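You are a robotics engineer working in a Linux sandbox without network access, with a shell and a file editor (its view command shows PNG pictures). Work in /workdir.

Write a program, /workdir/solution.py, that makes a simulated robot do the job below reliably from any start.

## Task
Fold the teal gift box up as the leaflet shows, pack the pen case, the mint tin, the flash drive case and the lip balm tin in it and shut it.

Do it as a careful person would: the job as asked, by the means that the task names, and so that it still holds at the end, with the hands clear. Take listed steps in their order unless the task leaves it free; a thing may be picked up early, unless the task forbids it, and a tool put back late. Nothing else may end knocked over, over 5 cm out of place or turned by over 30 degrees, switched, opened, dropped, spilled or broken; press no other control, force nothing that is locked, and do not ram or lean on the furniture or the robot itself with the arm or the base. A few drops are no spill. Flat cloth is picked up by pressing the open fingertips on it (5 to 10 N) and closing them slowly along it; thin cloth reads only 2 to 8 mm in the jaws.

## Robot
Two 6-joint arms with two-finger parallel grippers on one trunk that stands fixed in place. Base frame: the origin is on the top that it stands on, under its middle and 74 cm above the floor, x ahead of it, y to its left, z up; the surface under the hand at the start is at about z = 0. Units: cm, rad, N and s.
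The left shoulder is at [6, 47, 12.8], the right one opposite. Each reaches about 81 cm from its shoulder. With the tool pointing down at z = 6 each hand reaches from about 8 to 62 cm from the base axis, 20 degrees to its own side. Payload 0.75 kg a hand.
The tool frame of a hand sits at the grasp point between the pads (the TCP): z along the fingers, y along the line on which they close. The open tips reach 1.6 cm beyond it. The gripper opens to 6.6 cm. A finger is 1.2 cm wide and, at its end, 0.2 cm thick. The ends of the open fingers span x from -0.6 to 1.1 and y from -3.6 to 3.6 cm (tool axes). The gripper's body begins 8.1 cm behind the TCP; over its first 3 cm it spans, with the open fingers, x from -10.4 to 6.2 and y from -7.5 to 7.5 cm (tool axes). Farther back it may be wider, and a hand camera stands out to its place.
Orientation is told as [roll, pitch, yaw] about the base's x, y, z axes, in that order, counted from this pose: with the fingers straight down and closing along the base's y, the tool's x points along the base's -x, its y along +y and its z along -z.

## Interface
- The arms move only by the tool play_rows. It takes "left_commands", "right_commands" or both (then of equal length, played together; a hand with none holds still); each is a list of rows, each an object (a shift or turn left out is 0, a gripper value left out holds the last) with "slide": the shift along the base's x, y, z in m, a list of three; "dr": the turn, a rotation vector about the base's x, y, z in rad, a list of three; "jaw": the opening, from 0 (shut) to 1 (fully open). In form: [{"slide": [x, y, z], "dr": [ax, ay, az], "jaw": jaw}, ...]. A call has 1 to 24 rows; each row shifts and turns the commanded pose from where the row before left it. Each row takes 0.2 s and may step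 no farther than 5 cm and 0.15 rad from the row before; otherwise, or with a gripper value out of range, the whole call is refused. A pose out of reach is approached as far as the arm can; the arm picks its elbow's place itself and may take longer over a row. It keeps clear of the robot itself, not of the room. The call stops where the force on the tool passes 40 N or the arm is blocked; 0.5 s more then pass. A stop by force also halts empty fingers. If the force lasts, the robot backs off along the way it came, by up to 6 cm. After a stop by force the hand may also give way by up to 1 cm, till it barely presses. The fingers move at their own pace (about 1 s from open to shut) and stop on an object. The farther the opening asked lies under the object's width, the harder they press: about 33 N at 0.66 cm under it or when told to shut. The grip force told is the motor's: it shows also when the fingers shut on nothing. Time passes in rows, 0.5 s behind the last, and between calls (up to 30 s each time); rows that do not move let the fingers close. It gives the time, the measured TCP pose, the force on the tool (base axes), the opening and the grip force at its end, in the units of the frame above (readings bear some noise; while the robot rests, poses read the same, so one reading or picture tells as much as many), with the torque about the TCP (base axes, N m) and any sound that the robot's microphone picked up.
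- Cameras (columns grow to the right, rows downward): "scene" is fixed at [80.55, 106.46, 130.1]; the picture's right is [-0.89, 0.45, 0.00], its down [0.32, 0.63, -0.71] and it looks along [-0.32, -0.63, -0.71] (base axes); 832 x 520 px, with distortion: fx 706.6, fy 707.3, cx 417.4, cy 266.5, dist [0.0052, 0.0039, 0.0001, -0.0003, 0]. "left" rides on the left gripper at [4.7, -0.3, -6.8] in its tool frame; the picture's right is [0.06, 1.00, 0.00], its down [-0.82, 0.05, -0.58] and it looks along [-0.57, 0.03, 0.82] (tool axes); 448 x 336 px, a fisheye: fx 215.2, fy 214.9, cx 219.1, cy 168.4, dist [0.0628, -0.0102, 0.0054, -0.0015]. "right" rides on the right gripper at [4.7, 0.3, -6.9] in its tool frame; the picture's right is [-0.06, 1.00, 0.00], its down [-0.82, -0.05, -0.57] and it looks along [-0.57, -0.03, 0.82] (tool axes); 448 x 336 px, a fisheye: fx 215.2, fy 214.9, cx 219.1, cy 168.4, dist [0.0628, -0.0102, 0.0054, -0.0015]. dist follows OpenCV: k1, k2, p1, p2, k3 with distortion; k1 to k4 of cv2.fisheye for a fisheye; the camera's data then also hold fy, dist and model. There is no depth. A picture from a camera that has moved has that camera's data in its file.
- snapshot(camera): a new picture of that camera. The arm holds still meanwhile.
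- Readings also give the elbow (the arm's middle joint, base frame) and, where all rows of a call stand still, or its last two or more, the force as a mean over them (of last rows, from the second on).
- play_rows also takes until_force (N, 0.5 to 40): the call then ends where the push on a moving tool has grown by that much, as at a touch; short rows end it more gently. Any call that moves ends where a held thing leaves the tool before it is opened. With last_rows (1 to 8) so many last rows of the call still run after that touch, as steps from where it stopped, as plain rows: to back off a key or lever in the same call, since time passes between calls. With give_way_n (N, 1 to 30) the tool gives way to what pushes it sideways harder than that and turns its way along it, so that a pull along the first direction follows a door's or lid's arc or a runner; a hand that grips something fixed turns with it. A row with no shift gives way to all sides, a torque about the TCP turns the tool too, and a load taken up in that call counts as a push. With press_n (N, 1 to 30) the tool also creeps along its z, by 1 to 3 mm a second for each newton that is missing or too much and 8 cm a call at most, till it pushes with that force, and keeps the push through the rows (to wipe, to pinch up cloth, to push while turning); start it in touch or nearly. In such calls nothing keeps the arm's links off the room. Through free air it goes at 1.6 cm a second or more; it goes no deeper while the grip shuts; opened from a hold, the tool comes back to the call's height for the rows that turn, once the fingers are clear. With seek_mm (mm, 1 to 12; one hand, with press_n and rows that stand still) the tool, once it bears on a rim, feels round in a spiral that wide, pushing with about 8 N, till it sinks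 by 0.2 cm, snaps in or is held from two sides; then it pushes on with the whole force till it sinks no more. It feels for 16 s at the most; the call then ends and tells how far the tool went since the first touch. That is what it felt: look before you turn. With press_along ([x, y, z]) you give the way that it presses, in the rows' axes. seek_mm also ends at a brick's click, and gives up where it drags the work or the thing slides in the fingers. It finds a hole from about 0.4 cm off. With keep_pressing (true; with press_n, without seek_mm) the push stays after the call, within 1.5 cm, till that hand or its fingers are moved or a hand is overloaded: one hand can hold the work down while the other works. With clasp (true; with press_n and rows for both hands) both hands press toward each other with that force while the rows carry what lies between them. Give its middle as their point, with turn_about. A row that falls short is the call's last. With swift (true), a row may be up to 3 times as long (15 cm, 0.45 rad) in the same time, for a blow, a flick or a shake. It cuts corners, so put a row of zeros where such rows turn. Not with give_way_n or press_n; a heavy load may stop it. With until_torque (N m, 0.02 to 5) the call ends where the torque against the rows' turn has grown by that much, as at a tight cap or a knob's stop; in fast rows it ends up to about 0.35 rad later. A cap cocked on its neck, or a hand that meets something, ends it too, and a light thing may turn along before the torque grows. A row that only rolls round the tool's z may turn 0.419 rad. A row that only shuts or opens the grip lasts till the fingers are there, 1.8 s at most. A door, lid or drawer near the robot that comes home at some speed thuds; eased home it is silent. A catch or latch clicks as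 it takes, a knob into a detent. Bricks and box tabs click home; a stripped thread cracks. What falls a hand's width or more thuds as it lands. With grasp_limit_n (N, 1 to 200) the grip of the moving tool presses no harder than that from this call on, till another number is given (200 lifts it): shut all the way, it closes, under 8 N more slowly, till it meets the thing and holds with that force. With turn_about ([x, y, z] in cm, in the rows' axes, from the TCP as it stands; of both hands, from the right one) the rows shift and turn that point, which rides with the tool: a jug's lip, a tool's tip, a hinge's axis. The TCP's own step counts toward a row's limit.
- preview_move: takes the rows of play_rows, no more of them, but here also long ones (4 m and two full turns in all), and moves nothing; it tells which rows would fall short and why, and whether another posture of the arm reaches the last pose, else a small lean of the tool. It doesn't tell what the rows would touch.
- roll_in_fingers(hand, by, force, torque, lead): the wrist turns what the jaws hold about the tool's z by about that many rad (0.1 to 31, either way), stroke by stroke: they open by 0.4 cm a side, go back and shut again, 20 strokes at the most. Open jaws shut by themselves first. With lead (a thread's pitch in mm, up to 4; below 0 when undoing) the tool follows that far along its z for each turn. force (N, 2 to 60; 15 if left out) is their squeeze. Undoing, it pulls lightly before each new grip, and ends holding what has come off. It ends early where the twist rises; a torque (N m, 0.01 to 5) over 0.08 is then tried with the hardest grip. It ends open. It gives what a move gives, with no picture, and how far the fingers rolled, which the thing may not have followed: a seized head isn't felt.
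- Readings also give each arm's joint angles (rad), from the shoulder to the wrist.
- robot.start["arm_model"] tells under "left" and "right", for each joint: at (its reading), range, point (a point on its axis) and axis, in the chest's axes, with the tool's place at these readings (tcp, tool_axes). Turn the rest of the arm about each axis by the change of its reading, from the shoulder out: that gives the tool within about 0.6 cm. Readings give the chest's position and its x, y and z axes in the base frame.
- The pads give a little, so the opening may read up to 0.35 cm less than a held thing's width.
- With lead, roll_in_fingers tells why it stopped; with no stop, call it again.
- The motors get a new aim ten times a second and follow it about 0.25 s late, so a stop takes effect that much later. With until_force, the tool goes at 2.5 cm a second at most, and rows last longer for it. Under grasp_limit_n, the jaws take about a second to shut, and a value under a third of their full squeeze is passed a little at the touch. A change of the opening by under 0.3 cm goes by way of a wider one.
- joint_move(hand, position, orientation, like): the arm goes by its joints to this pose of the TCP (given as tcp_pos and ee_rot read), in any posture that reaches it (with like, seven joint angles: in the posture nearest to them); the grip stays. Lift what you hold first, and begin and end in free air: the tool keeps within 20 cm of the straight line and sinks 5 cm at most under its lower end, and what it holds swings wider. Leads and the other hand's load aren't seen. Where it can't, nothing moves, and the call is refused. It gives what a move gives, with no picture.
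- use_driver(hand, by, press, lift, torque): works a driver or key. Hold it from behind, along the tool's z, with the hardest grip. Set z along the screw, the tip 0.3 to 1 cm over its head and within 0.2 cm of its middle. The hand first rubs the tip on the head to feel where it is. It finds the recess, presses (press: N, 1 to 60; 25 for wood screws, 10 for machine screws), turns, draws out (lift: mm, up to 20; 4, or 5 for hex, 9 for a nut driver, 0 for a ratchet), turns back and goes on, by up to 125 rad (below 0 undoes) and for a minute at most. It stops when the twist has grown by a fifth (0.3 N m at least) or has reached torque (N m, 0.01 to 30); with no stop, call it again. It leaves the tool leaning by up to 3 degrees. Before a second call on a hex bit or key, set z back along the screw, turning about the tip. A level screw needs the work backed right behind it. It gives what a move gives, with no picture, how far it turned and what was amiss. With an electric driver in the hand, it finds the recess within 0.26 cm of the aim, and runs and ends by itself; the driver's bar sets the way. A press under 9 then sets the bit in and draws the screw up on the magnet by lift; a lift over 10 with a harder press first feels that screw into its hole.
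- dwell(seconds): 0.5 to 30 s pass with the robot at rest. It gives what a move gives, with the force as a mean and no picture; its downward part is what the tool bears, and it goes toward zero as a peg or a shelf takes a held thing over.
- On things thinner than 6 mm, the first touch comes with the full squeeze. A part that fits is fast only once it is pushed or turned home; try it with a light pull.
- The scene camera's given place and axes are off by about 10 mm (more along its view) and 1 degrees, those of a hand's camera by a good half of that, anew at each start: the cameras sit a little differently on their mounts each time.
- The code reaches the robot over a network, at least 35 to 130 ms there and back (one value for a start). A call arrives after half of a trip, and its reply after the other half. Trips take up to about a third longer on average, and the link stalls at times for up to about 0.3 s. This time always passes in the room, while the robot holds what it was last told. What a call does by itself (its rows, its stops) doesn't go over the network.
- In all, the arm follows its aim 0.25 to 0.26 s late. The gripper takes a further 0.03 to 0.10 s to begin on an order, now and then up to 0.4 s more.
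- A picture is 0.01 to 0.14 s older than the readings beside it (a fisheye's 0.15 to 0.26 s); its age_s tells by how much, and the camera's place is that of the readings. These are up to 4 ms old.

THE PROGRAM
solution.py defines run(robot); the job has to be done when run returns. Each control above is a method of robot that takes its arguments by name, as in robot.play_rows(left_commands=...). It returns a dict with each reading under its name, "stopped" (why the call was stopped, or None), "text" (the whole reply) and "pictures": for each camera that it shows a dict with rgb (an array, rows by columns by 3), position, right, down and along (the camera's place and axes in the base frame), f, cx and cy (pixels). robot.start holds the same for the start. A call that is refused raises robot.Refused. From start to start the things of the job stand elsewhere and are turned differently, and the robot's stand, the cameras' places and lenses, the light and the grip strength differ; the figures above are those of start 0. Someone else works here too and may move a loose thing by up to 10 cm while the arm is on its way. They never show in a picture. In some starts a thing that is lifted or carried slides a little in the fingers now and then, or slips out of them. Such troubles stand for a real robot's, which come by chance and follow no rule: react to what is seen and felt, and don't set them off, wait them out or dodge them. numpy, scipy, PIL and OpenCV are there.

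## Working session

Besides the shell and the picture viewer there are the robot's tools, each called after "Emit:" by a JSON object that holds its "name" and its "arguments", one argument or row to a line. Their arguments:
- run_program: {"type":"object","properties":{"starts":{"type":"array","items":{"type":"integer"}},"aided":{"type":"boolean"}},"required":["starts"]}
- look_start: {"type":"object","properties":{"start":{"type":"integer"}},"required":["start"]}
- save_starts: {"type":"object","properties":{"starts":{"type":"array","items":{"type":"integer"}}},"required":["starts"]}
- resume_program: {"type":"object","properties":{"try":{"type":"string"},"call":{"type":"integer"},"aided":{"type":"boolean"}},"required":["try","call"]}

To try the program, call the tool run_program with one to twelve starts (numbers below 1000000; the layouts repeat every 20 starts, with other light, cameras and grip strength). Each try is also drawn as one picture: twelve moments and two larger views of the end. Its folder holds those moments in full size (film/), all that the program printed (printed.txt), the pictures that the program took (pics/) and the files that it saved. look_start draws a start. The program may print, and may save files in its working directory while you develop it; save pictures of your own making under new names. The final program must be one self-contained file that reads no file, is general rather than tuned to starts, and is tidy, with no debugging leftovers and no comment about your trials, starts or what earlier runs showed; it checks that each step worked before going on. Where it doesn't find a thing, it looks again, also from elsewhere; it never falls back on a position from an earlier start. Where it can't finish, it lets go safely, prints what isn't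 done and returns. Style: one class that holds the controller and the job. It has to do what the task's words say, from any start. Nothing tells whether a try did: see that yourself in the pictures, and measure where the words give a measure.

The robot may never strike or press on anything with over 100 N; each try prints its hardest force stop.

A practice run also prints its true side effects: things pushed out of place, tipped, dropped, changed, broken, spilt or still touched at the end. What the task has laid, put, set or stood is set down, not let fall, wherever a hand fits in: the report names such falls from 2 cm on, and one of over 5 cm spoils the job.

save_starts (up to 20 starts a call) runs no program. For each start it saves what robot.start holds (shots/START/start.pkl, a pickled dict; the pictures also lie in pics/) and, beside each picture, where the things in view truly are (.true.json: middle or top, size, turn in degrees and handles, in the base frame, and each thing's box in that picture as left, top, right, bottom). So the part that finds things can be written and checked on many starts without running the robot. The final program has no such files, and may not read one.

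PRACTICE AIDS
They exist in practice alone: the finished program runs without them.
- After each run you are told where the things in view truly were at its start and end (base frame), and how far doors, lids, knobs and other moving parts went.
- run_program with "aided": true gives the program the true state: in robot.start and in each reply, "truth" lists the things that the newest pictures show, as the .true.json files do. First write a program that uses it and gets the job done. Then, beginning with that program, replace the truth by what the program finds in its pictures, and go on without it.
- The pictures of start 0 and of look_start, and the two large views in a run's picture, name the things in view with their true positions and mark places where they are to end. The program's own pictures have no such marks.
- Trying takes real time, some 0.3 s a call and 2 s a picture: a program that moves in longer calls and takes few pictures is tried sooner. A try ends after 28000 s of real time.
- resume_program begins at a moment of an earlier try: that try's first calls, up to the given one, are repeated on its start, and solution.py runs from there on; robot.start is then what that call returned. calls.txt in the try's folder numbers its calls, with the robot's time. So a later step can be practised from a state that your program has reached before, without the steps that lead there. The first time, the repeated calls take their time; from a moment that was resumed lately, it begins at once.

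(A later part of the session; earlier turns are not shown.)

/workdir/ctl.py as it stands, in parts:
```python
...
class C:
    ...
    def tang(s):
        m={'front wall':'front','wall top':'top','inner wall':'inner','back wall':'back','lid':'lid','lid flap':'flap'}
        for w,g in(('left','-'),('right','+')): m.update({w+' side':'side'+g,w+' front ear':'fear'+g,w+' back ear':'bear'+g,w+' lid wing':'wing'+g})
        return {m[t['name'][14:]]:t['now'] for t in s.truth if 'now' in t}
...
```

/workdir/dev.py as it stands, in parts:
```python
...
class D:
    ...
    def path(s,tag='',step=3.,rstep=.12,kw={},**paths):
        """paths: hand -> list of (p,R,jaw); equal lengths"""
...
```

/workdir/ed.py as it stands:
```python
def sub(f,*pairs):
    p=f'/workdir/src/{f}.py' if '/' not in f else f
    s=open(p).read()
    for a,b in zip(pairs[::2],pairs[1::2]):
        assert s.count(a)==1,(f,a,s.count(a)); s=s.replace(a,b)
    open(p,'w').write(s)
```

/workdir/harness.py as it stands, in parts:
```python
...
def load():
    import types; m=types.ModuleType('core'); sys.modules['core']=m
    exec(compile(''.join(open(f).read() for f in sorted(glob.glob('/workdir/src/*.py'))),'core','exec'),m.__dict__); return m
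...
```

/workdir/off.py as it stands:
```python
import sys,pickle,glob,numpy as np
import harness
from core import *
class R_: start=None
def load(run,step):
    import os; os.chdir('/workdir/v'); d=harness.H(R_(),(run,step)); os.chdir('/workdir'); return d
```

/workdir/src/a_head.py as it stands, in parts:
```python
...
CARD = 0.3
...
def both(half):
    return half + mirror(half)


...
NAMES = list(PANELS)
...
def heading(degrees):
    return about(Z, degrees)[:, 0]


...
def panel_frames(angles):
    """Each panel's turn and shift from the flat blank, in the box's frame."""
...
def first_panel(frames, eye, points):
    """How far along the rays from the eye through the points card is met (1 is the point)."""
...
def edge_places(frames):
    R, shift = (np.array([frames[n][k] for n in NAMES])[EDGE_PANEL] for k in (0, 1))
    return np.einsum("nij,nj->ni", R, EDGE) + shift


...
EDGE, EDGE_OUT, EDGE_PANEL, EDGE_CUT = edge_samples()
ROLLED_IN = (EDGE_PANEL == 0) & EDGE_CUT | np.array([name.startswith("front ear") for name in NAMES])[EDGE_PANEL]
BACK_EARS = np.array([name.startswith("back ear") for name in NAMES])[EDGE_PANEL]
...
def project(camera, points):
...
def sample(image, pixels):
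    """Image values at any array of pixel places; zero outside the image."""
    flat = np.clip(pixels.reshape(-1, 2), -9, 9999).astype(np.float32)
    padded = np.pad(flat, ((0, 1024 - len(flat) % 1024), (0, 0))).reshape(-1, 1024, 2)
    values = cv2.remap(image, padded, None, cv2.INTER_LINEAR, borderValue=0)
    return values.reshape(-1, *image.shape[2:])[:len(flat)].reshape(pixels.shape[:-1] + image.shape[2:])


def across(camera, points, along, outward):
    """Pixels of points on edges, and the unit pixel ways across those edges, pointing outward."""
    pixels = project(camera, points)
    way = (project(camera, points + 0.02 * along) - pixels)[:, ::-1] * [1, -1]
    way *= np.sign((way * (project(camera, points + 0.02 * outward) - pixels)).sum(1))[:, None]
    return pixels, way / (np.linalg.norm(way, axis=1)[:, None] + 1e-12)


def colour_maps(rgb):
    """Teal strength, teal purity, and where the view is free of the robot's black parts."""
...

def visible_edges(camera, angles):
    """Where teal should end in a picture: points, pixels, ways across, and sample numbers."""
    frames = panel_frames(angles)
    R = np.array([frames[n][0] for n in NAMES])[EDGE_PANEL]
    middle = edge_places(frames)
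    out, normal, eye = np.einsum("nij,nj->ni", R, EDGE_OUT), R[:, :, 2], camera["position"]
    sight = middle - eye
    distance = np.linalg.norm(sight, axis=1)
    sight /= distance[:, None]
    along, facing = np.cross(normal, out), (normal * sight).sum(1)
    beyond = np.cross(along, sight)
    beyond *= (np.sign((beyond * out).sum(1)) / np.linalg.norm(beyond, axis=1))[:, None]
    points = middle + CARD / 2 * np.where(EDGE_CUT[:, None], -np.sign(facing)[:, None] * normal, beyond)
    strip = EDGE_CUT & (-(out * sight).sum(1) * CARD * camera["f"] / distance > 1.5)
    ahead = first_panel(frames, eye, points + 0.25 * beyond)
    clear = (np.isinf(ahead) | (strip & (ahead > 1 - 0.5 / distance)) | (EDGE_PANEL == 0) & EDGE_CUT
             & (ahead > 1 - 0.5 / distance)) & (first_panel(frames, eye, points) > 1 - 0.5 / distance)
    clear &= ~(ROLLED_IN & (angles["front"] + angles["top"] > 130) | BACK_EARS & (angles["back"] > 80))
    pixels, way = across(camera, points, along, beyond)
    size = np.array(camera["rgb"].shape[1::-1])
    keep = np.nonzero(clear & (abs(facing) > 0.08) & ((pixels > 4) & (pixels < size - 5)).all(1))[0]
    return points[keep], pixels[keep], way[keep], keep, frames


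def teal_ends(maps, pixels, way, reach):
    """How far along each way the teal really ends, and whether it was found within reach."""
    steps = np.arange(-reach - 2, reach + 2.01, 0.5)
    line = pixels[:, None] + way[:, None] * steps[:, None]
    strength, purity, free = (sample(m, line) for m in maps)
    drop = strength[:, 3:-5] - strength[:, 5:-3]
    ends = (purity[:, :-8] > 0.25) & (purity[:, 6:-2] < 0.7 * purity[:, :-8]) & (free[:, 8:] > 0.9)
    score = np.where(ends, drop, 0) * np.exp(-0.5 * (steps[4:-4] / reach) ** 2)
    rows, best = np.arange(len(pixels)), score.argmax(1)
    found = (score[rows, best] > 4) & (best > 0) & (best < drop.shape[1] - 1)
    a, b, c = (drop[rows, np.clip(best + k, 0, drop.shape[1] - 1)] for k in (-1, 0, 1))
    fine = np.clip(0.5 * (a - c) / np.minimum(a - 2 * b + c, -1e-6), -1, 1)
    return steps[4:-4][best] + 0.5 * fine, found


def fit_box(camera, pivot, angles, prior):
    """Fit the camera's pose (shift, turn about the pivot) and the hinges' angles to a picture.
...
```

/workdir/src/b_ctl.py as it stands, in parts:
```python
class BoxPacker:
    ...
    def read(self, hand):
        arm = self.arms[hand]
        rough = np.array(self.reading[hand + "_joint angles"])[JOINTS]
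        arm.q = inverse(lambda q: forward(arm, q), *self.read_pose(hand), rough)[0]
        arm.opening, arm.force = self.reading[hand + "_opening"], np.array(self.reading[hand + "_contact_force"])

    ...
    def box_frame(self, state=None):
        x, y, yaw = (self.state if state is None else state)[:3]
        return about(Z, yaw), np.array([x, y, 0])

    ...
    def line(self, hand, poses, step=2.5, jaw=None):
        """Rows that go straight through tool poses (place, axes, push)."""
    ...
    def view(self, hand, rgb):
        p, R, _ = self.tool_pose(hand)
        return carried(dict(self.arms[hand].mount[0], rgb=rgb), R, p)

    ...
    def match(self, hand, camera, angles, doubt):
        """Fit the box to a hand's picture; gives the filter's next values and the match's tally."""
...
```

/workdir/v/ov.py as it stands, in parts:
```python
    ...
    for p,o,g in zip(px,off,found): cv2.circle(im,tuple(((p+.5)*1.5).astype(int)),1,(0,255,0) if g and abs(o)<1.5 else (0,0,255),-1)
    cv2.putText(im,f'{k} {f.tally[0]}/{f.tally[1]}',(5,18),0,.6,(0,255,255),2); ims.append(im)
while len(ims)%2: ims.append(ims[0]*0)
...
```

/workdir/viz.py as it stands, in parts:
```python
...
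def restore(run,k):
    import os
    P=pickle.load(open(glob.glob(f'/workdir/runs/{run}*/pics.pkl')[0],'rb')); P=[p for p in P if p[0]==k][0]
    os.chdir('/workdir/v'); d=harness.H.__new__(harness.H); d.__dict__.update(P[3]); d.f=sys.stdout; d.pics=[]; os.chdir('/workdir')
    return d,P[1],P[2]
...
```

View /workdir/v/m.png

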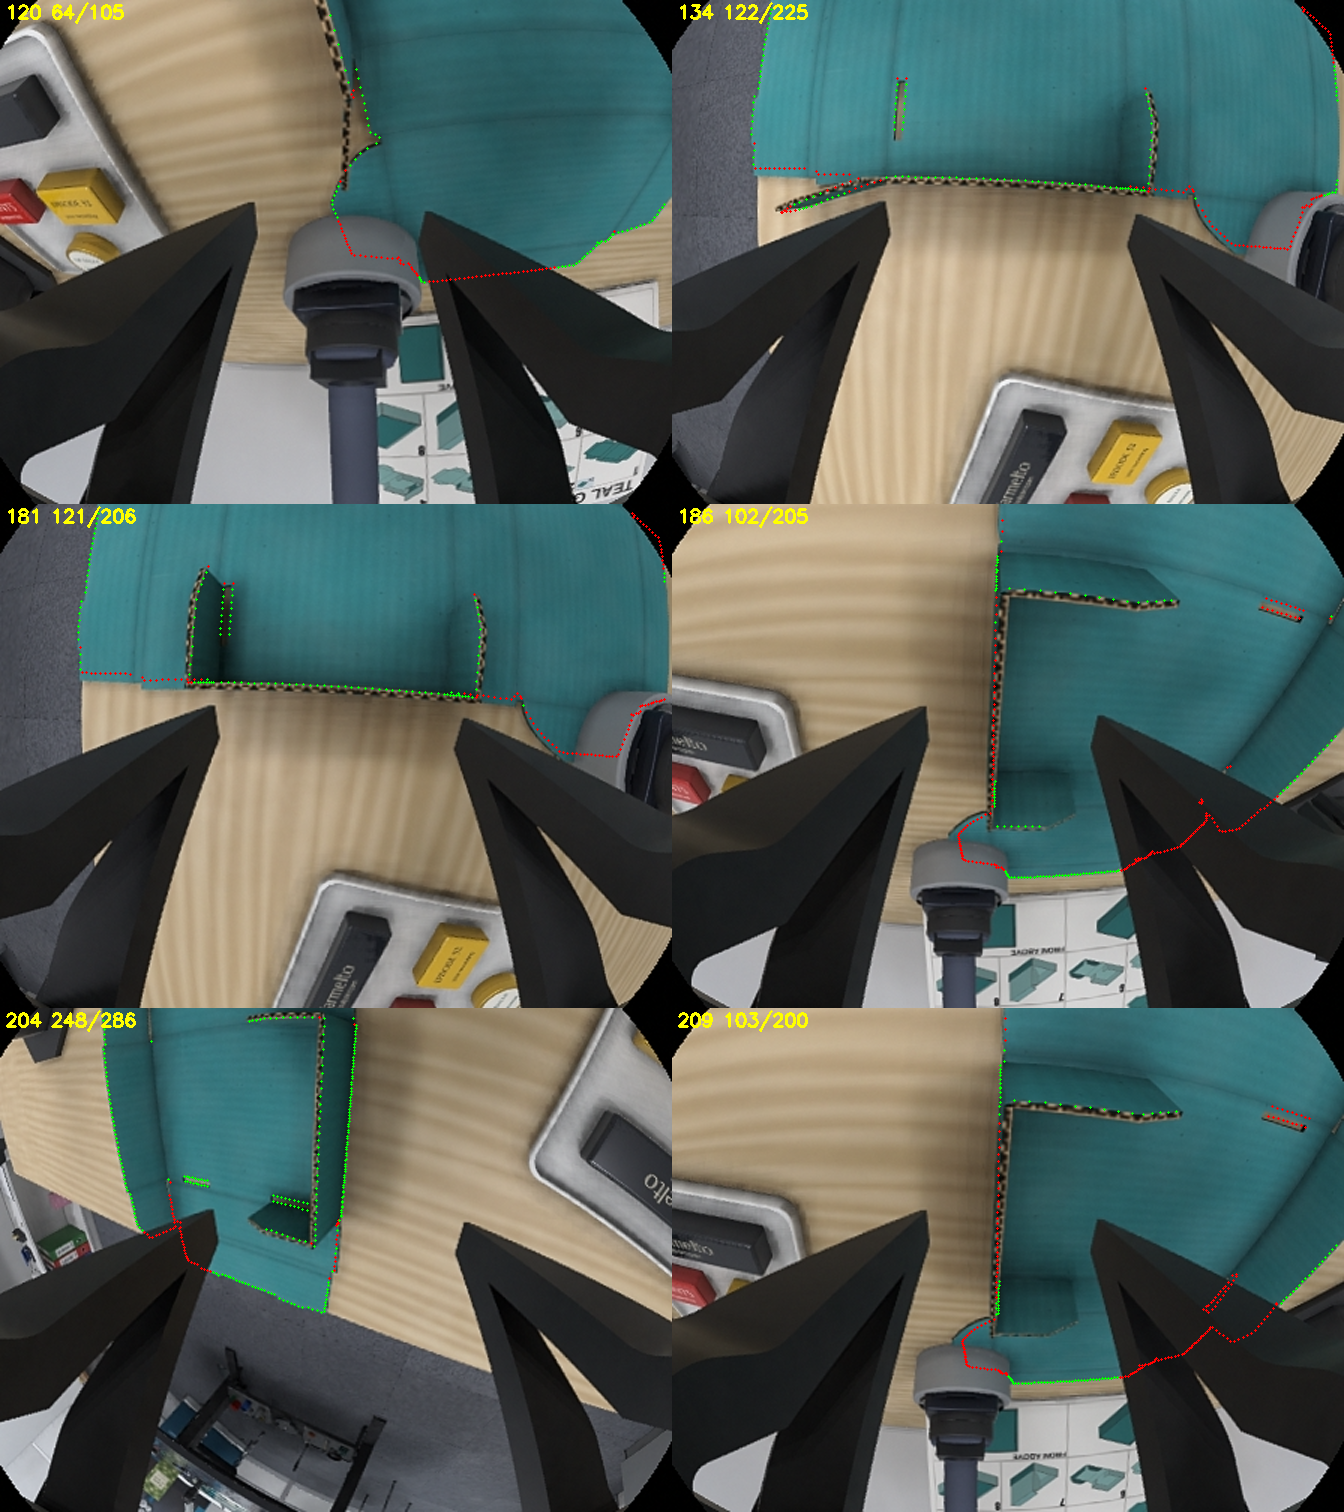

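```bash
cd /workdir && cat viz.py | head -30; cat > v/loose.py <<'E'
import sys; sys.path.insert(0,'/workdir')
from viz import *
import pickle,glob
run=sys.argv[1]
P=pickle.load(open(glob.glob(f'runs/{run}*/pics.pkl')[0],'rb'))
seen=set()
for e in P:
    if len(e)!=4 or e[0] in seen: continue
    seen.add(e[0])
    if len(sys.argv)>2 and e[1][0]!=sys.argv[2]: continue
    d,h,cam=restore(run,e[0])
    f=d.match(h,cam,d.angles,d.doubt)
    prior=np.diag(np.r_[[.6]*3,[.03]*3,[max(d.doubt[n],3) if d.angles[n]>5 else d.doubt[n] for n in NAMES]]**2)
    d.state=f.state; c2=d.view(h,cam['rgb'])
    x,cov,iv,m=fit_box(c2,d.tip(h),f.angles,prior)
    print(e[0],h[0],'%d/%d'%f.tally,'->',m.sum(),iv.sum(),'shift',x[:3].round(2),'rot',np.degrees(x[3:6]).round(1),' '.join(f'{harness.sh(n)}={f.angles[n]:.0f}{c:+.0f}({d.tang.get(n,0):.0f})' for n,c in zip(NAMES,x[6:]) if abs(c)>1.5), round(d.arms[h].mount[1],2))
E
python3 v/loose.py 064_start2
```

```text
from off import *
def restore(run,k):
    import os
    P=pickle.load(open(glob.glob(f'/workdir/runs/{run}*/pics.pkl')[0],'rb')); P=[p for p in P if p[0]==k][0]
    os.chdir('/workdir/v'); d=harness.H.__new__(harness.H); d.__dict__.update(P[3]); d.f=sys.stdout; d.pics=[]; os.chdir('/workdir')
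    return d,P[1],P[2]
def draw(cam,angles,sc=2):
    im=cv2.resize(cam['rgb'][:,:,::-1],None,fx=sc,fy=sc,interpolation=cv2.INTER_CUBIC)
    px=visible_edges(cam,angles)[1]
    for p in px: cv2.circle(im,tuple(((p+.5)*sc).astype(int)),1,(0,0,255),-1)
    return im
8 r 201/209 -> 201 209 shift [ 0. -0.  0.] rot [-0. -0. -0.]  1.0
10 l 214/235 -> 214 235 shift [-0.03  0.01 -0.  ] rot [ 0. -0.  0.]  0.96
13 r 197/221 -> 196 220 shift [-0.01 -0.    0.  ] rot [ 0.  0. -0.]  1.0
15 l 176/189 -> 179 189 shift [-0.03 -0.01  0.01] rot [ 0.2 -0.2  0. ]  0.96
21 r 118/129 -> 117 130 shift [-0.08  0.03  0.12] rot [-0.4  0.2 -0.1]  1.0
32 r 99/111 -> 99 111 shift [-0.07  0.01  0.11] rot [-0.1  0.1 -0. ]  1.0
45 r 115/121 -> 118 121 shift [ 0.04 -0.03  0.08] rot [0.3 0.6 0.1]  1.0
56 r 88/108 -> 91 110 shift [-0.08 -0.02  0.16] rot [0.2 0.4 0.2]  1.0
69 r 93/96 -> 91 96 shift [ 0.   -0.03  0.01] rot [ 0.4 -0.1  0. ]  1.0
82 r 120/121 -> 120 121 shift [0.   0.02 0.01] rot [-0.1  0.1 -0. ]  1.0
94 r 116/119 -> 117 119 shift [-0.01 -0.03 -0.04] rot [ 0.1 -0.1  0.1]  1.0
98 r 98/112 -> 97 111 shift [ 0.05  0.01 -0.03] rot [0.1 0.2 0.1]  1.0
104 l 77/80 -> 76 80 shift [-0.01 -0.06 -0.03] rot [0.1 0.1 0.2]  0.96
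120 l 64/105 -> 66 105 shift [-0.04  0.03 -0.19] rot [0.1 0.5 0.2]  0.96
134 l 122/225 -> 122 222 shift [-0.01  0.02 -0.01] rot [-0.  -0.1 -0.1]  0.96
150 r 133/170 -> 139 168 shift [ 0.05 -0.09 -0.01] rot [0.4 0.2 0.1] s+=97-2(89) fe+=-13+5(-14) 1.0
152 l 268/278 -> 269 278 shift [ 0.02  0.03 -0.04] rot [-0.1  0.1 -0. ]  0.96
157 r 142/143 -> 142 143 shift [ 0.01  0.   -0.  ] rot [-0.  0.  0.]  1.0
161 r 110/129 -> 111 129 shift [-0.05  0.    0.19] rot [ 0.1  0.3 -0.1] s+=88-2(89) 1.0
167 l 90/95 -> 92 94 shift [-0.06 -0.05 -0.02] rot [ 0.2 -0.5  0.1]  0.96
181 l 121/206 -> 120 198 shift [ 0.01  0.02 -0.01] rot [ 0.1 -0.   0. ]  0.96
186 l 102/205 -> 115 199 shift [ 0.03 -0.06  0.07] rot [ 0.3 -0.   0.7]  0.96
202 r 196/264 -> 147 171 shift [ 0.05 -0.05 -0.1 ] rot [0.7 0.3 0.2] fe+=92-2(90) 1.0
204 l 248/286 -> 248 287 shift [ 0.01  0.05 -0.03] rot [-0.1  0.1 -0.1]  0.96
209 l 103/200 -> 119 205 shift [ 0.2  -0.13  0.43] rot [ 1.2 -0.2  0.5]  0.96
225 r 131/191 -> 129 189 shift [-0.03  0.02 -0.08] rot [-0.1 -0.2 -0. ]  1.0
227 l 261/296 -> 263 296 shift [ 0.02 -0.01  0.03] rot [-0.2  0.2 -0. ] s-=61+2(75) be-=-39+2(0) 0.96
232 l 101/204 -> 106 198 shift [ 0.09 -0.07  0.19] rot [ 0.6 -0.2  0.5]  0.96
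248 r 132/170 -> 138 165 shift [-0.01  0.02 -0.08] rot [-0.  -0.2 -0. ] s-=66+8(75) fe-=7-5(-0) 1.0
250 l 256/287 -> 259 290 shift [0.03 0.01 0.01] rot [-0.2  0.3 -0.1]  0.96
255 l 100/203 -> 110 202 shift [ 0.15 -0.08  0.29] rot [ 0.8 -0.3  0.3]  0.96
```

```bash
cd /workdir && python3 - <<'E'
from viz import *
ims=[]
for k,(x0,y0,x1,y1) in ((134,(40,40,448,190)),(186,(190,0,448,270))):
    d,h,cam=restore('064_start2',k)
    f=d.match(h,cam,d.angles,d.doubt); d.state=f.state; c2=d.view(h,cam['rgb'])
    print(c2['position'],{n:round(a,1) for n,a in f.angles.items() if a>1},d.tang)
    sc=3.5
    im=cv2.resize(cam['rgb'][:,:,::-1],None,fx=sc,fy=sc,interpolation=cv2.INTER_CUBIC)
    pts,px,way,idx,_=visible_edges(c2,f.angles); off,found=teal_ends(colour_maps(cam['rgb']),px,way,2.5)
    for p,o,g,w in zip(px,off,found,way):
        a=tuple(((p+.5)*sc).astype(int)); cv2.circle(im,a,2,(0,255,0) if g and abs(o)<1.5 else (0,0,255),-1); cv2.line(im,a,tuple(((p+.5+2*w)*sc).astype(int)),(255,255,255),1)
    im=im[int(y0*sc):int(y1*sc),int(x0*sc):int(x1*sc)]; ims.append(np.pad(im,((0,0),(0,1430-im.shape[1]),(0,0))))
cv2.imwrite('v/m.png',np.vstack(ims))
E
```

```text
[ 0.69 10.7  19.32] {'side+': np.float64(87.1), 'back ear+': np.float64(91.1), 'side-': np.float64(75.3)} {'front ear+': -14.1, 'inner': 0.0, 'top': 0.1, 'front': 0.1, 'side+': 89.0, 'front ear-': -0.0, 'back ear+': 88.3, 'back': 0.0, 'side-': 75.9, 'back ear-': 0.1, 'wing-': 0.2, 'wing+': 0.3, 'lid': 0.0}
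[10.36 10.28 13.65] {'side+': np.float64(87.7), 'front ear+': np.float64(91.6), 'back ear+': np.float64(90.9), 'side-': np.float64(75.3)} {'front ear+': 90.3, 'inner': 0.0, 'top': 0.1, 'front': 0.1, 'side+': 89.0, 'front ear-': -0.0, 'back ear+': 88.2, 'back': 0.0, 'side-': 74.6, 'back ear-': 0.1, 'wing-': 0.2, 'wing+': 0.3, 'lid': 0.0}
```

View /workdir/v/m.png

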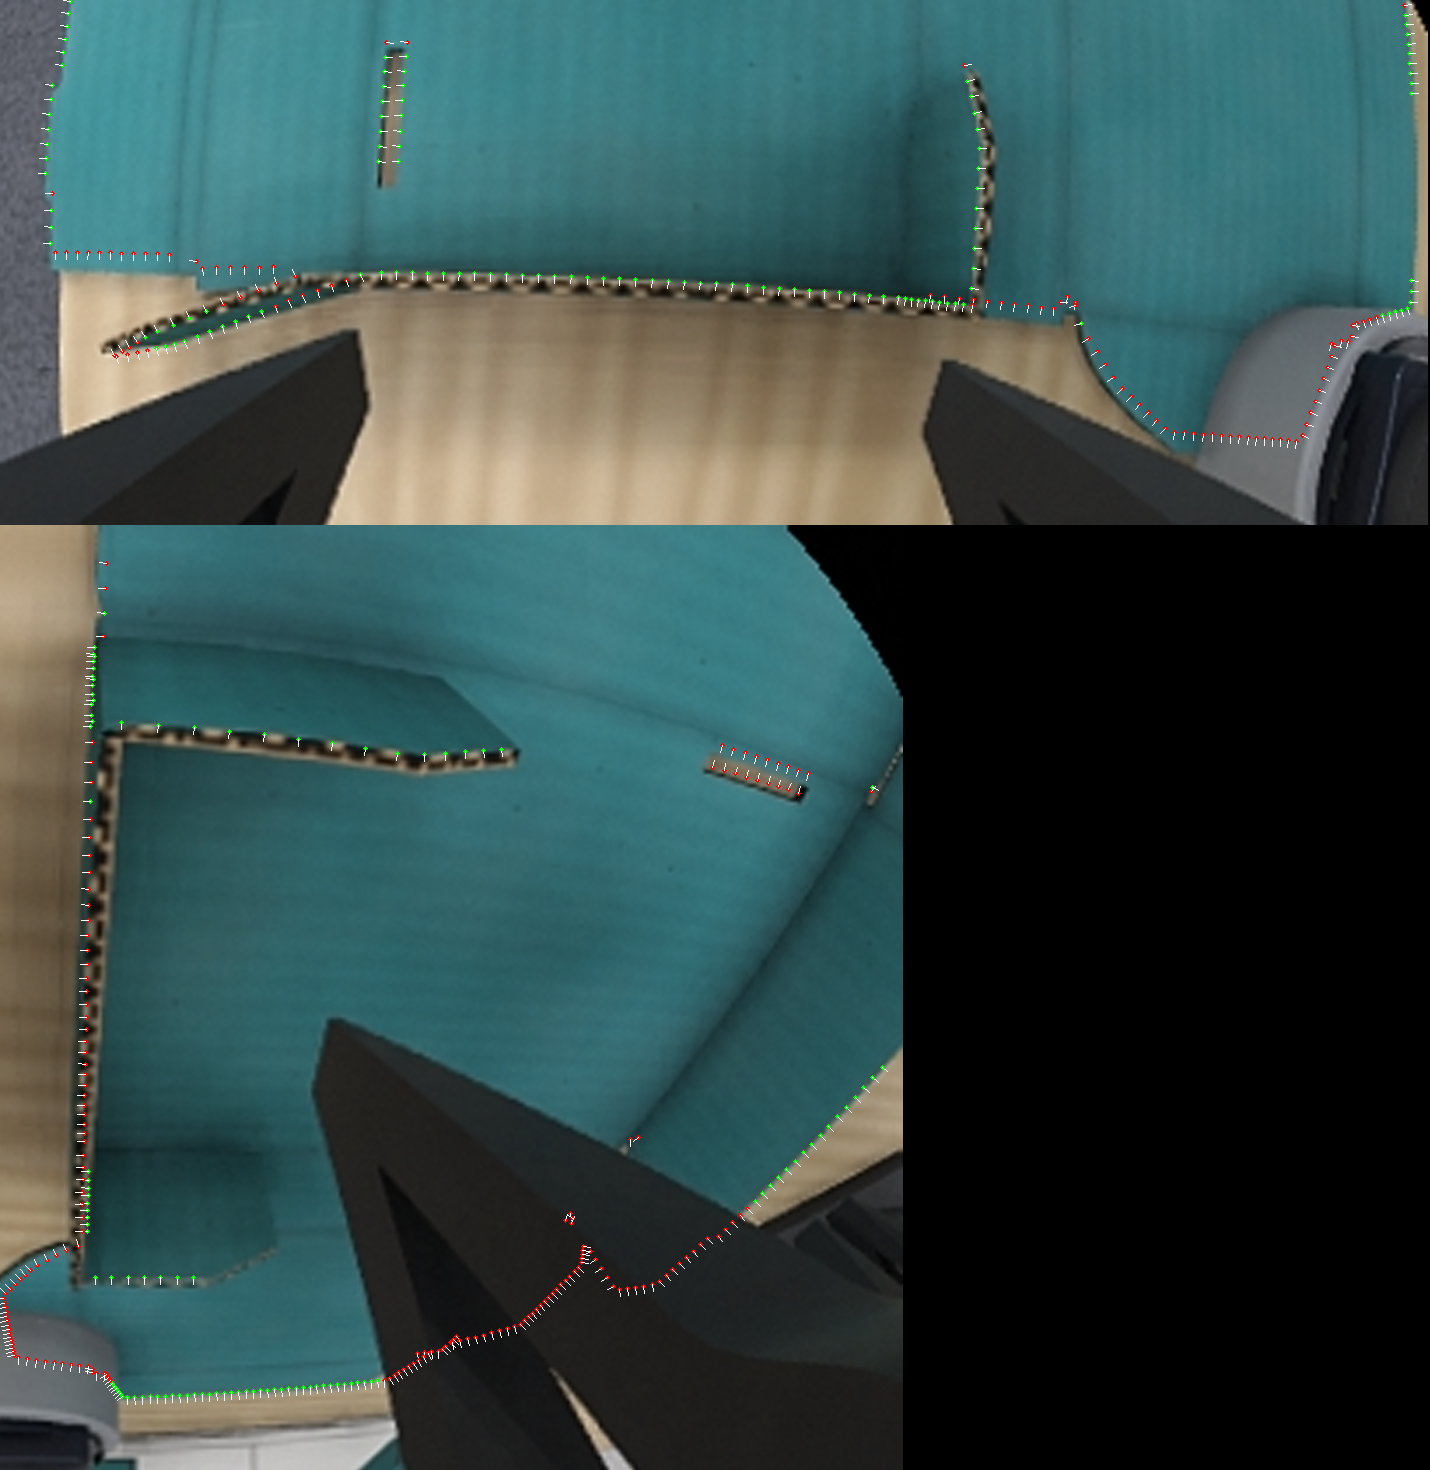

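```bash
cd /workdir && cp -r src old/src_064 && python3 - <<'E'
from ed import sub
sub('a_head','''def fit_box(camera, pivot, angles, prior):''','''def fit_box(camera, pivot, angles, prior, start=None):''',
'''    x, covariance = np.zeros(len(prior)), prior
    for reach in (32, 22, 15, 10, 6, 4, 3, 2.5):''','''    x, covariance = np.zeros(len(prior)) if start is None else start, prior
    for reach in (32, 22, 15, 10, 6, 4, 3, 2.5)[0 if start is None else 4:]:''')
sub('b_ctl','''        x, after, in_view, matched = fit_box(camera, pivot, angles, prior)
''','''        fits = [fit_box(camera, pivot, angles, prior)]
        if thorough and fits[0][3].sum() < 0.88 * fits[0][2].sum():
            fits += [fit_box(camera, pivot, angles, prior, np.r_[fits[0][0][:6] + np.r_[0.4 * way, 0, 0, 0], 0 * NAMES_0])
                     for way in (X, -X, Y, -Y)]
        x, after, in_view, matched = max(fits, key=lambda fit: 3 * fit[3].sum() - fit[2].sum())
'''.replace('0 * NAMES_0','np.zeros(len(NAMES))'),
'def match(self, hand, camera, angles, doubt):','def match(self, hand, camera, angles, doubt, thorough=False):')
E
cat > v/fits.py <<'E'
import sys; sys.path.insert(0,'/workdir')
from viz import *
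import pickle,glob,time
def paint(d,cam):
    B,o=d.box_frame(); ring=np.array([4.4*heading(a)+z*Z for a in range(0,360,20) for z in (0,5)])
    rgb=cam['rgb'].copy(); cv2.fillConvexPoly(rgb,cv2.convexHull(project(cam,(ring-o)@B).astype(np.int32)),0); return dict(cam,rgb=rgb)
for run in sys.argv[1:]:
  P=pickle.load(open(glob.glob(f'runs/{run}*/pics.pkl')[0],'rb')); seen=set()
  for e in P:
    if len(e)!=4 or e[0] in seen: continue
    seen.add(e[0]); d,h,cam=restore(run,e[0])
    f0=d.match(h,cam,d.angles,d.doubt); c=paint(d,cam); f1=d.match(h,c,d.angles,d.doubt); f2=d.match(h,c,d.angles,d.doubt,True)
    def tip(f):
        o=d.state; d.state=f.state; t=d.tip(h); d.state=o; return t
    if f0.tally[0]<.88*f0.tally[1]: print(e[0],h[0],*['%d/%d'%f.tally for f in (f0,f1,f2)],(tip(f1)-tip(f0)).round(2),(tip(f2)-tip(f1)).round(2),' '.join(f'{harness.sh(n)}={f0.angles[n]:.0f},{f2.angles[n]:.0f}({d.tang.get(n,0):.0f})' for n in NAMES if abs(f0.angles[n]-f2.angles[n])>1.5))
E
python3 v/fits.py 064_start2 064_start10
```

```text
56 r 88/108 88/108 89/109 [0. 0. 0.] [-0.01  0.    0.  ] 
98 r 98/112 98/112 99/113 [0. 0. 0.] [-0.01  0.    0.  ] 
120 l 64/105 66/73 66/73 [-0.03  0.01 -0.04] [0. 0. 0.] 
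134 l 122/225 122/195 123/187 [-0.  0.  0.] [-0.04 -0.48 -0.01] s+=87,89(89) fe+=-19,-13(-14) be+=91,89(88)
150 r 133/170 133/170 197/288 [0. 0. 0.] [ 0.05  0.01 -0.02] s-=75,72(76)
161 r 110/129 110/129 111/129 [0. 0. 0.] [ 0. -0.  0.] 
181 l 121/206 121/179 122/180 [-0.    0.    0.01] [ 0.01 -0.   -0.01] 
186 l 102/205 109/172 126/183 [-0.09 -0.05 -0.08] [-0.17  0.72 -0.  ] fe+=92,94(90)
202 r 196/264 196/264 196/264 [0. 0. 0.] [0. 0. 0.] 
204 l 248/286 248/286 246/277 [0. 0. 0.] [0.01 0.01 0.01] fe-=-3,-1(-0)
209 l 103/200 95/163 120/180 [ 0.  0. -0.] [-0.2   0.62  0.07] fe+=92,94(90)
225 r 131/191 131/191 131/191 [0. 0. 0.] [0. 0. 0.] 
232 l 101/204 111/165 124/186 [-0.11 -0.05 -0.06] [-0.18  0.72  0.03] fe+=92,94(90)
248 r 132/170 132/170 131/161 [0. 0. 0.] [-0.    0.01  0.  ] s-=66,61(75) fe-=7,11(-0)
255 l 100/203 111/165 126/183 [-0.11 -0.05 -0.08] [-0.14  0.7   0.06] fe+=92,94(90)
13 r 227/259 227/259 230/259 [ 0. -0.  0.] [0. 0. 0.] 
33 r 107/127 107/127 107/127 [0. 0. 0.] [0. 0. 0.] 
57 r 105/121 105/121 106/121 [0. 0. 0.] [ 0.03 -0.   -0.01] 
85 r 115/131 115/131 115/131 [0. 0. 0.] [0. 0. 0.] 
92 l 197/281 162/231 210/304 [ 0.05  0.   -0.04] [ 0.09  0.06 -0.06] s+=75,77(75)
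107 l 113/131 108/127 108/127 [-0.01  0.   -0.01] [0. 0. 0.] 
120 l 169/274 168/267 203/269 [-0.01 -0.03 -0.  ] [ 0.03 -0.56  0.03] fe+=-36,-28(-28) be+=93,91(90)
124 r 129/164 129/164 131/160 [0. 0. 0.] [ 0.01 -0.    0.  ] 
144 l 179/272 173/261 177/260 [-0.   -0.01 -0.  ] [-0.   -0.08 -0.01] 
149 l 156/190 156/190 158/190 [0. 0. 0.] [-0.01 -0.01  0.  ] 
155 r 130/157 130/157 143/170 [0. 0. 0.] [ 0.05  0.04 -0.04] 
185 r 163/212 163/212 163/212 [0. 0. 0.] [0. 0. 0.] 
189 l 129/181 125/169 128/170 [-0.01  0.   -0.01] [ 0.01 -0.   -0.01] 
195 r 96/113 96/113 97/113 [0. 0. 0.] [-0.01 -0.    0.  ] 
209 r 158/208 158/208 161/208 [0. 0. 0.] [-0.01 -0.   -0.  ] 
254 r 105/128 105/128 106/129 [0. 0. 0.] [ 0.   -0.01  0.  ] 
337 r 166/191 166/191 169/191 [0. 0. 0.] [ 0.   -0.   -0.01] 
386 r 120/155 120/155 120/155 [0. 0. 0.] [0. 0. 0.] 
398 r 121/145 121/145 121/145 [0. 0. 0.] [0. 0. 0.] 
448 r 71/116 71/116 68/81 [0. 0. 0.] [0.02 0.67 0.05] w+=101,90(95)
492 l 142/162 142/162 160/180 [0. 0. 0.] [ 0.01 -0.08 -0.03] 
```

```bash
cd /workdir && cat > v/ov2.py <<'E'
import sys; sys.path.insert(0,'/workdir')
from viz import *
def paint(d,cam):
    B,o=d.box_frame(); ring=np.array([4.4*heading(a)+z*Z for a in range(0,360,20) for z in (0,5)])
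    rgb=cam['rgb'].copy(); cv2.fillConvexPoly(rgb,cv2.convexHull(project(cam,(ring-o)@B).astype(np.int32)),0); return dict(cam,rgb=rgb)
ims=[]
for a in sys.argv[1:]:
    run,k=a.split(':'); k=int(k)
    d,h,cam=restore(run,k); cam=paint(d,cam)
    f=d.match(h,cam,d.angles,d.doubt,True); d.state=f.state; c2=d.view(h,cam['rgb'])
    sc=1.7
    im=cv2.resize(cam['rgb'][:,:,::-1],None,fx=sc,fy=sc,interpolation=cv2.INTER_CUBIC)
    maps=colour_maps(cam['rgb'])
    pts,px,way,idx,_=visible_edges(c2,f.angles); off,found=teal_ends(maps,px,way,2.5)
    iv=(sample(maps[2], px + 2 * way) > 0.9) & (sample(maps[2], px - 2 * way) > 0.9)
    for p,o,g,w,v in zip(px,off,found,way,iv):
        cv2.circle(im,tuple(((p+.5)*sc).astype(int)),1,(0,255,0) if g and abs(o)<1.2 else (0,255,255) if g else (0,0,255) if v else (255,0,0),-1)
    cv2.putText(im,f'{k} {f.tally[0]}/{f.tally[1]}',(5,18),0,.6,(0,255,255),2); ims.append(im)
while len(ims)%2: ims.append(ims[0]*0)
cv2.imwrite('v/m.png',np.vstack([np.hstack(ims[i:i+2]) for i in range(0,len(ims),2)]))
E
python3 v/ov2.py 064_start2:134 064_start2:186 064_start2:150 064_start2:248 064_start10:144 064_start10:92
```

```text
(no output)
```

View /workdir/v/m.png

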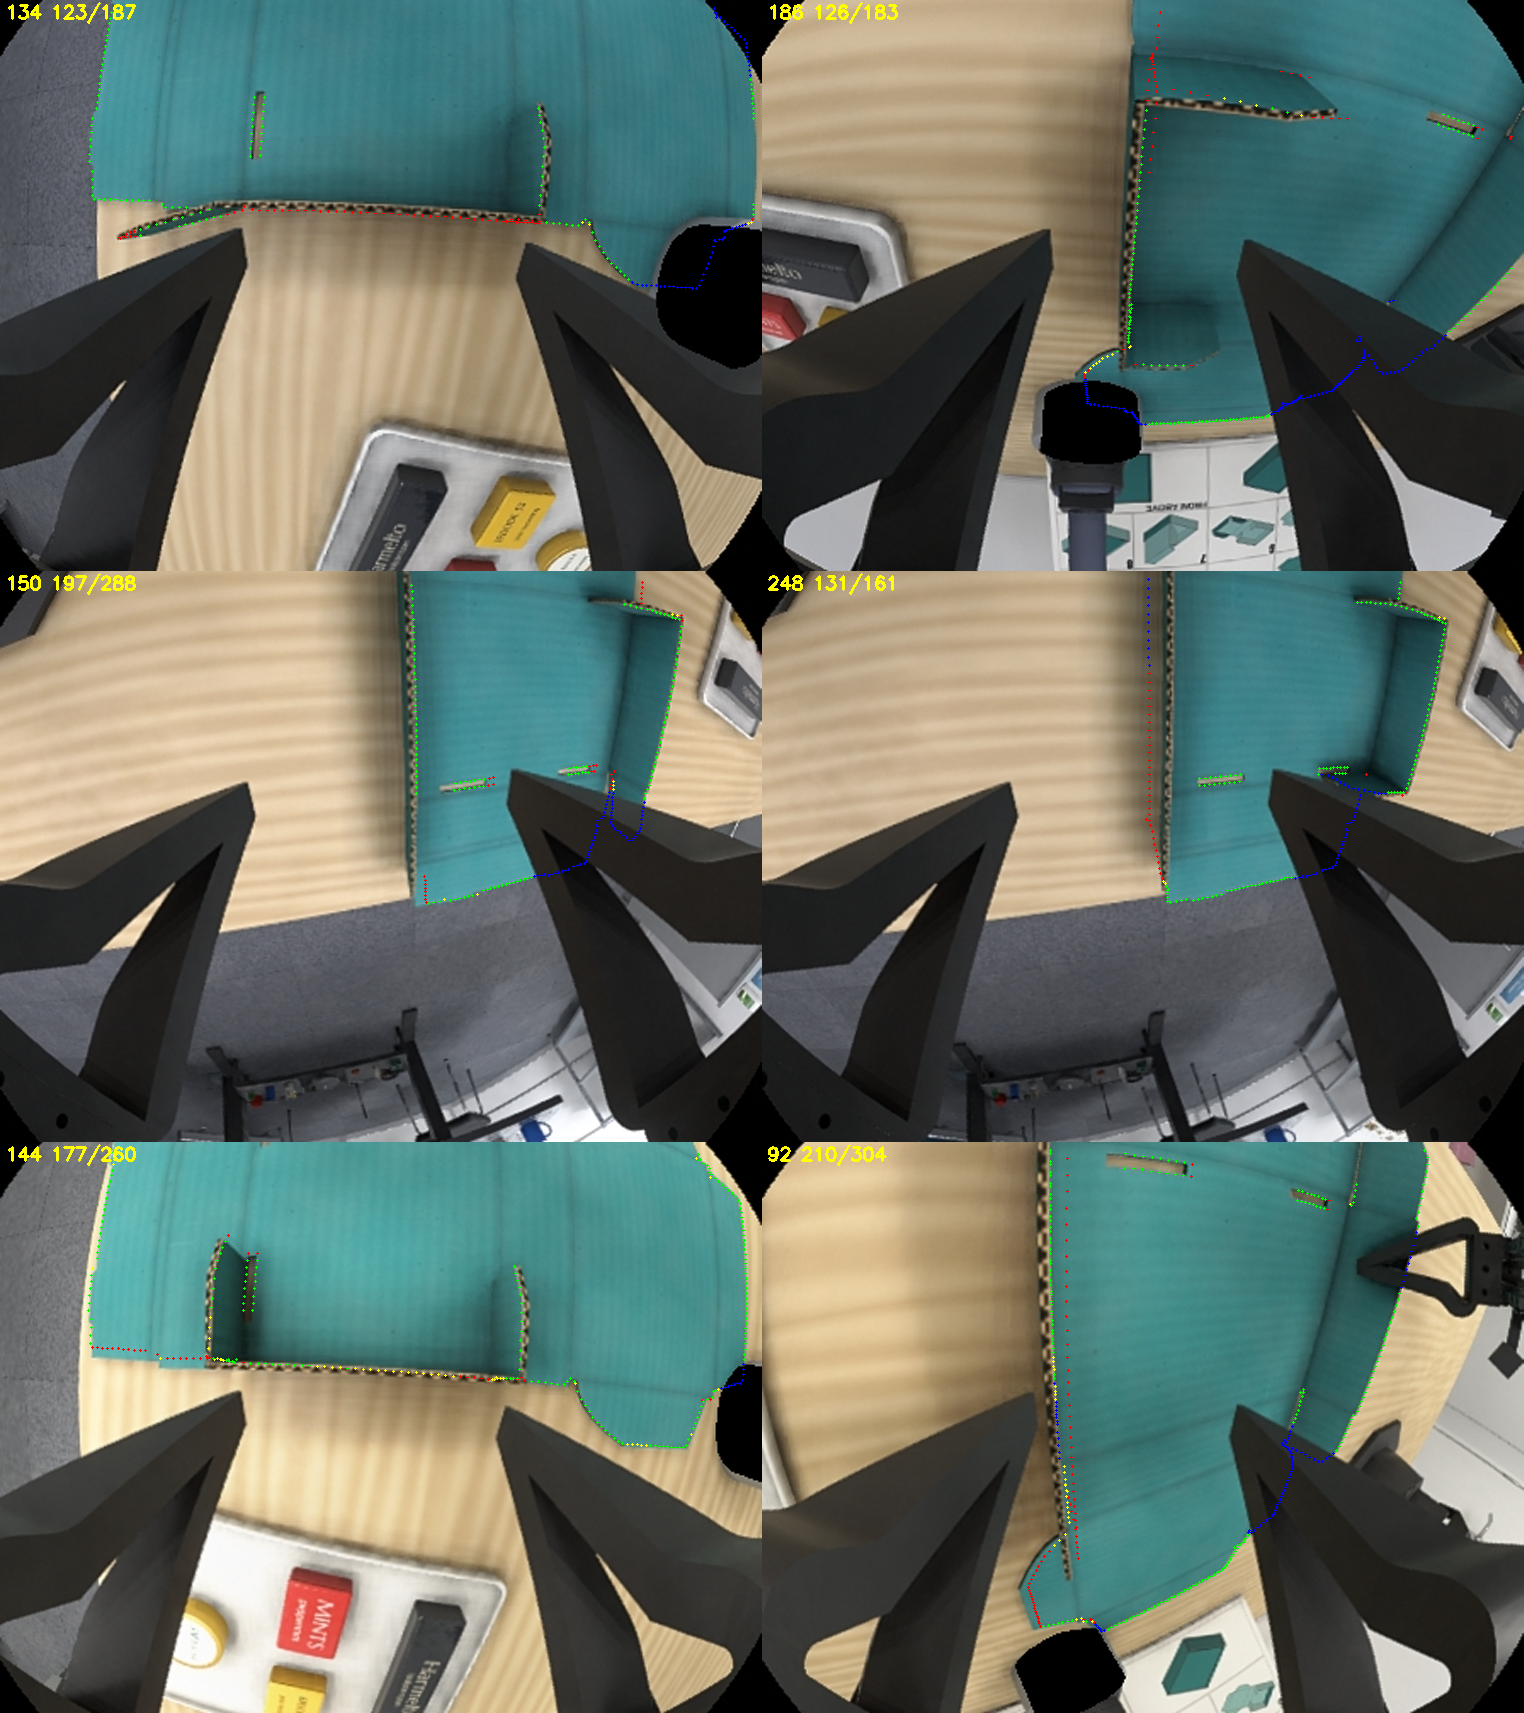

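```bash
cd /workdir && python3 - <<'E'
import re
s=open('src/a_head.py').read()
a=s.index('def visible_edges'); b=s.index('def teal_ends')
new='''def visible_edges(camera, angles):
    """Where teal should end in a picture: points, pixels, ways across, and sample numbers.

    A cut edge that faces the camera shows as a brown strip, with teal on one side or both.
    """
    frames, eye = panel_frames(angles), camera["position"]
    R, middle = np.array([frames[n][0] for n in NAMES])[EDGE_PANEL], edge_places(frames)
    out, normal, distance = np.einsum("nij,nj->ni", R, EDGE_OUT), R[:, :, 2], np.linalg.norm(middle - eye, axis=1)
    sight, pixels = (middle - eye) / distance[:, None], project(camera, middle)
    facing = (normal * sight).sum(1)
    framed = ((pixels > 6) & (pixels < np.array(camera["rgb"].shape[1::-1]) - 7)).all(1)
    framed &= ~(ROLLED_IN & (angles["front"] + angles["top"] > 130) | BACK_EARS & (angles["back"] > 80))
    strips = np.nonzero(framed & EDGE_CUT & (-(out * sight).sum(1) * CARD * camera["f"] > 1.5 * distance))[0]
    plain = np.setdiff1d(np.nonzero(framed & (abs(facing) > 0.08))[0], strips)
    index = np.r_[plain, strips, strips]
    side = np.repeat([1, 1, -1], [len(plain), len(strips), len(strips)])
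    is_strip, face = np.arange(len(index)) >= len(plain), -(side * np.sign(facing[index]))[:, None] * normal[index]
    along, far = np.cross(normal, out)[index], distance[index]
    beyond = np.cross(along, sight[index])
    onward = np.where(is_strip[:, None], -face, out[index])
    beyond *= (np.sign((beyond * onward).sum(1)) / np.linalg.norm(beyond, axis=1))[:, None]
    points = middle[index] + CARD / 2 * np.where(EDGE_CUT[index, None], face, beyond)
    before, at, after = np.split(first_panel(frames, eye, np.vstack(
        [points - 0.012 * far[:, None] * beyond, points, points + 0.25 * beyond])), 3)
    covered = (cdist(sight[index], sight[strips]) < 0.25 / distance[strips] + 0.008) & (far[:, None] > distance[strips] + 1)
    slot, nearest = (EDGE_PANEL[index] == 0) & EDGE_CUT[index], 1 - 0.5 / far
    keep = (np.isinf(after) | (is_strip | slot) & (after > nearest)) & (at > nearest) & ~covered.any(1)
    keep &= np.isfinite(before)
    return (points[keep], *across(camera, points[keep], along[keep], beyond[keep]), index[keep], frames)


'''
open('src/a_head.py','w').write(s[:a]+new+s[b:])
E
sed -i 's/if f0.tally\[0\]<.88\*f0.tally\[1\]: print/if f1.tally[0]<.88*f1.tally[1] or abs(tip(f2)-tip(f0)).max()>.15: print/' v/fits.py
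time python3 v/fits.py 064_start2 064_start10; python3 v/ov2.py 064_start2:134 064_start2:186 064_start2:150 064_start2:248 064_start10:144 064_start10:92
```

```text
13 r 195/230 195/230 196/231 [0. 0. 0.] [0.01 0.   0.  ] 
32 r 97/112 97/112 97/112 [0. 0. 0.] [0. 0. 0.] 
56 r 87/105 87/105 87/105 [0. 0. 0.] [0. 0. 0.] 
104 l 101/115 101/115 102/116 [0. 0. 0.] [-0.    0.01  0.  ] 
161 r 129/147 129/147 131/145 [0. 0. 0.] [ 0.03  0.1  -0.02] 
227 l 288/338 288/338 291/339 [0. 0. 0.] [-0.    0.01  0.01] 
13 r 226/279 226/279 228/279 [ 0. -0.  0.] [ 0.01  0.   -0.  ] 
33 r 105/129 105/129 106/130 [0. 0. 0.] [-0.01  0.   -0.  ] 
57 r 105/120 105/120 105/120 [0. 0. 0.] [0. 0. 0.] 
185 r 176/201 176/201 201/208 [0. 0. 0.] [ 0. -0.  0.] fe-=-16,-35(-36)
195 r 102/126 102/126 104/127 [0. 0. 0.] [-0.  0.  0.] 
254 r 131/149 131/149 132/150 [0. 0. 0.] [0.   0.01 0.  ] 
267 r 122/140 122/140 238/253 [0. 0. 0.] [-0.08  0.15 -0.06] front=17,27(26) inner=73,77(77)
337 r 163/189 163/189 165/189 [0. 0. 0.] [-0.    0.    0.01] 
386 r 118/161 118/161 118/161 [0. 0. 0.] [0. 0. 0.] 
398 r 117/145 117/145 118/145 [0. 0. 0.] [-0.01  0.    0.01] 
411 r 177/202 177/202 178/202 [0. 0. 0.] [ 0.01 -0.   -0.  ] 
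real	0m24.229s
user	0m23.204s
sys	0m0.996s
```

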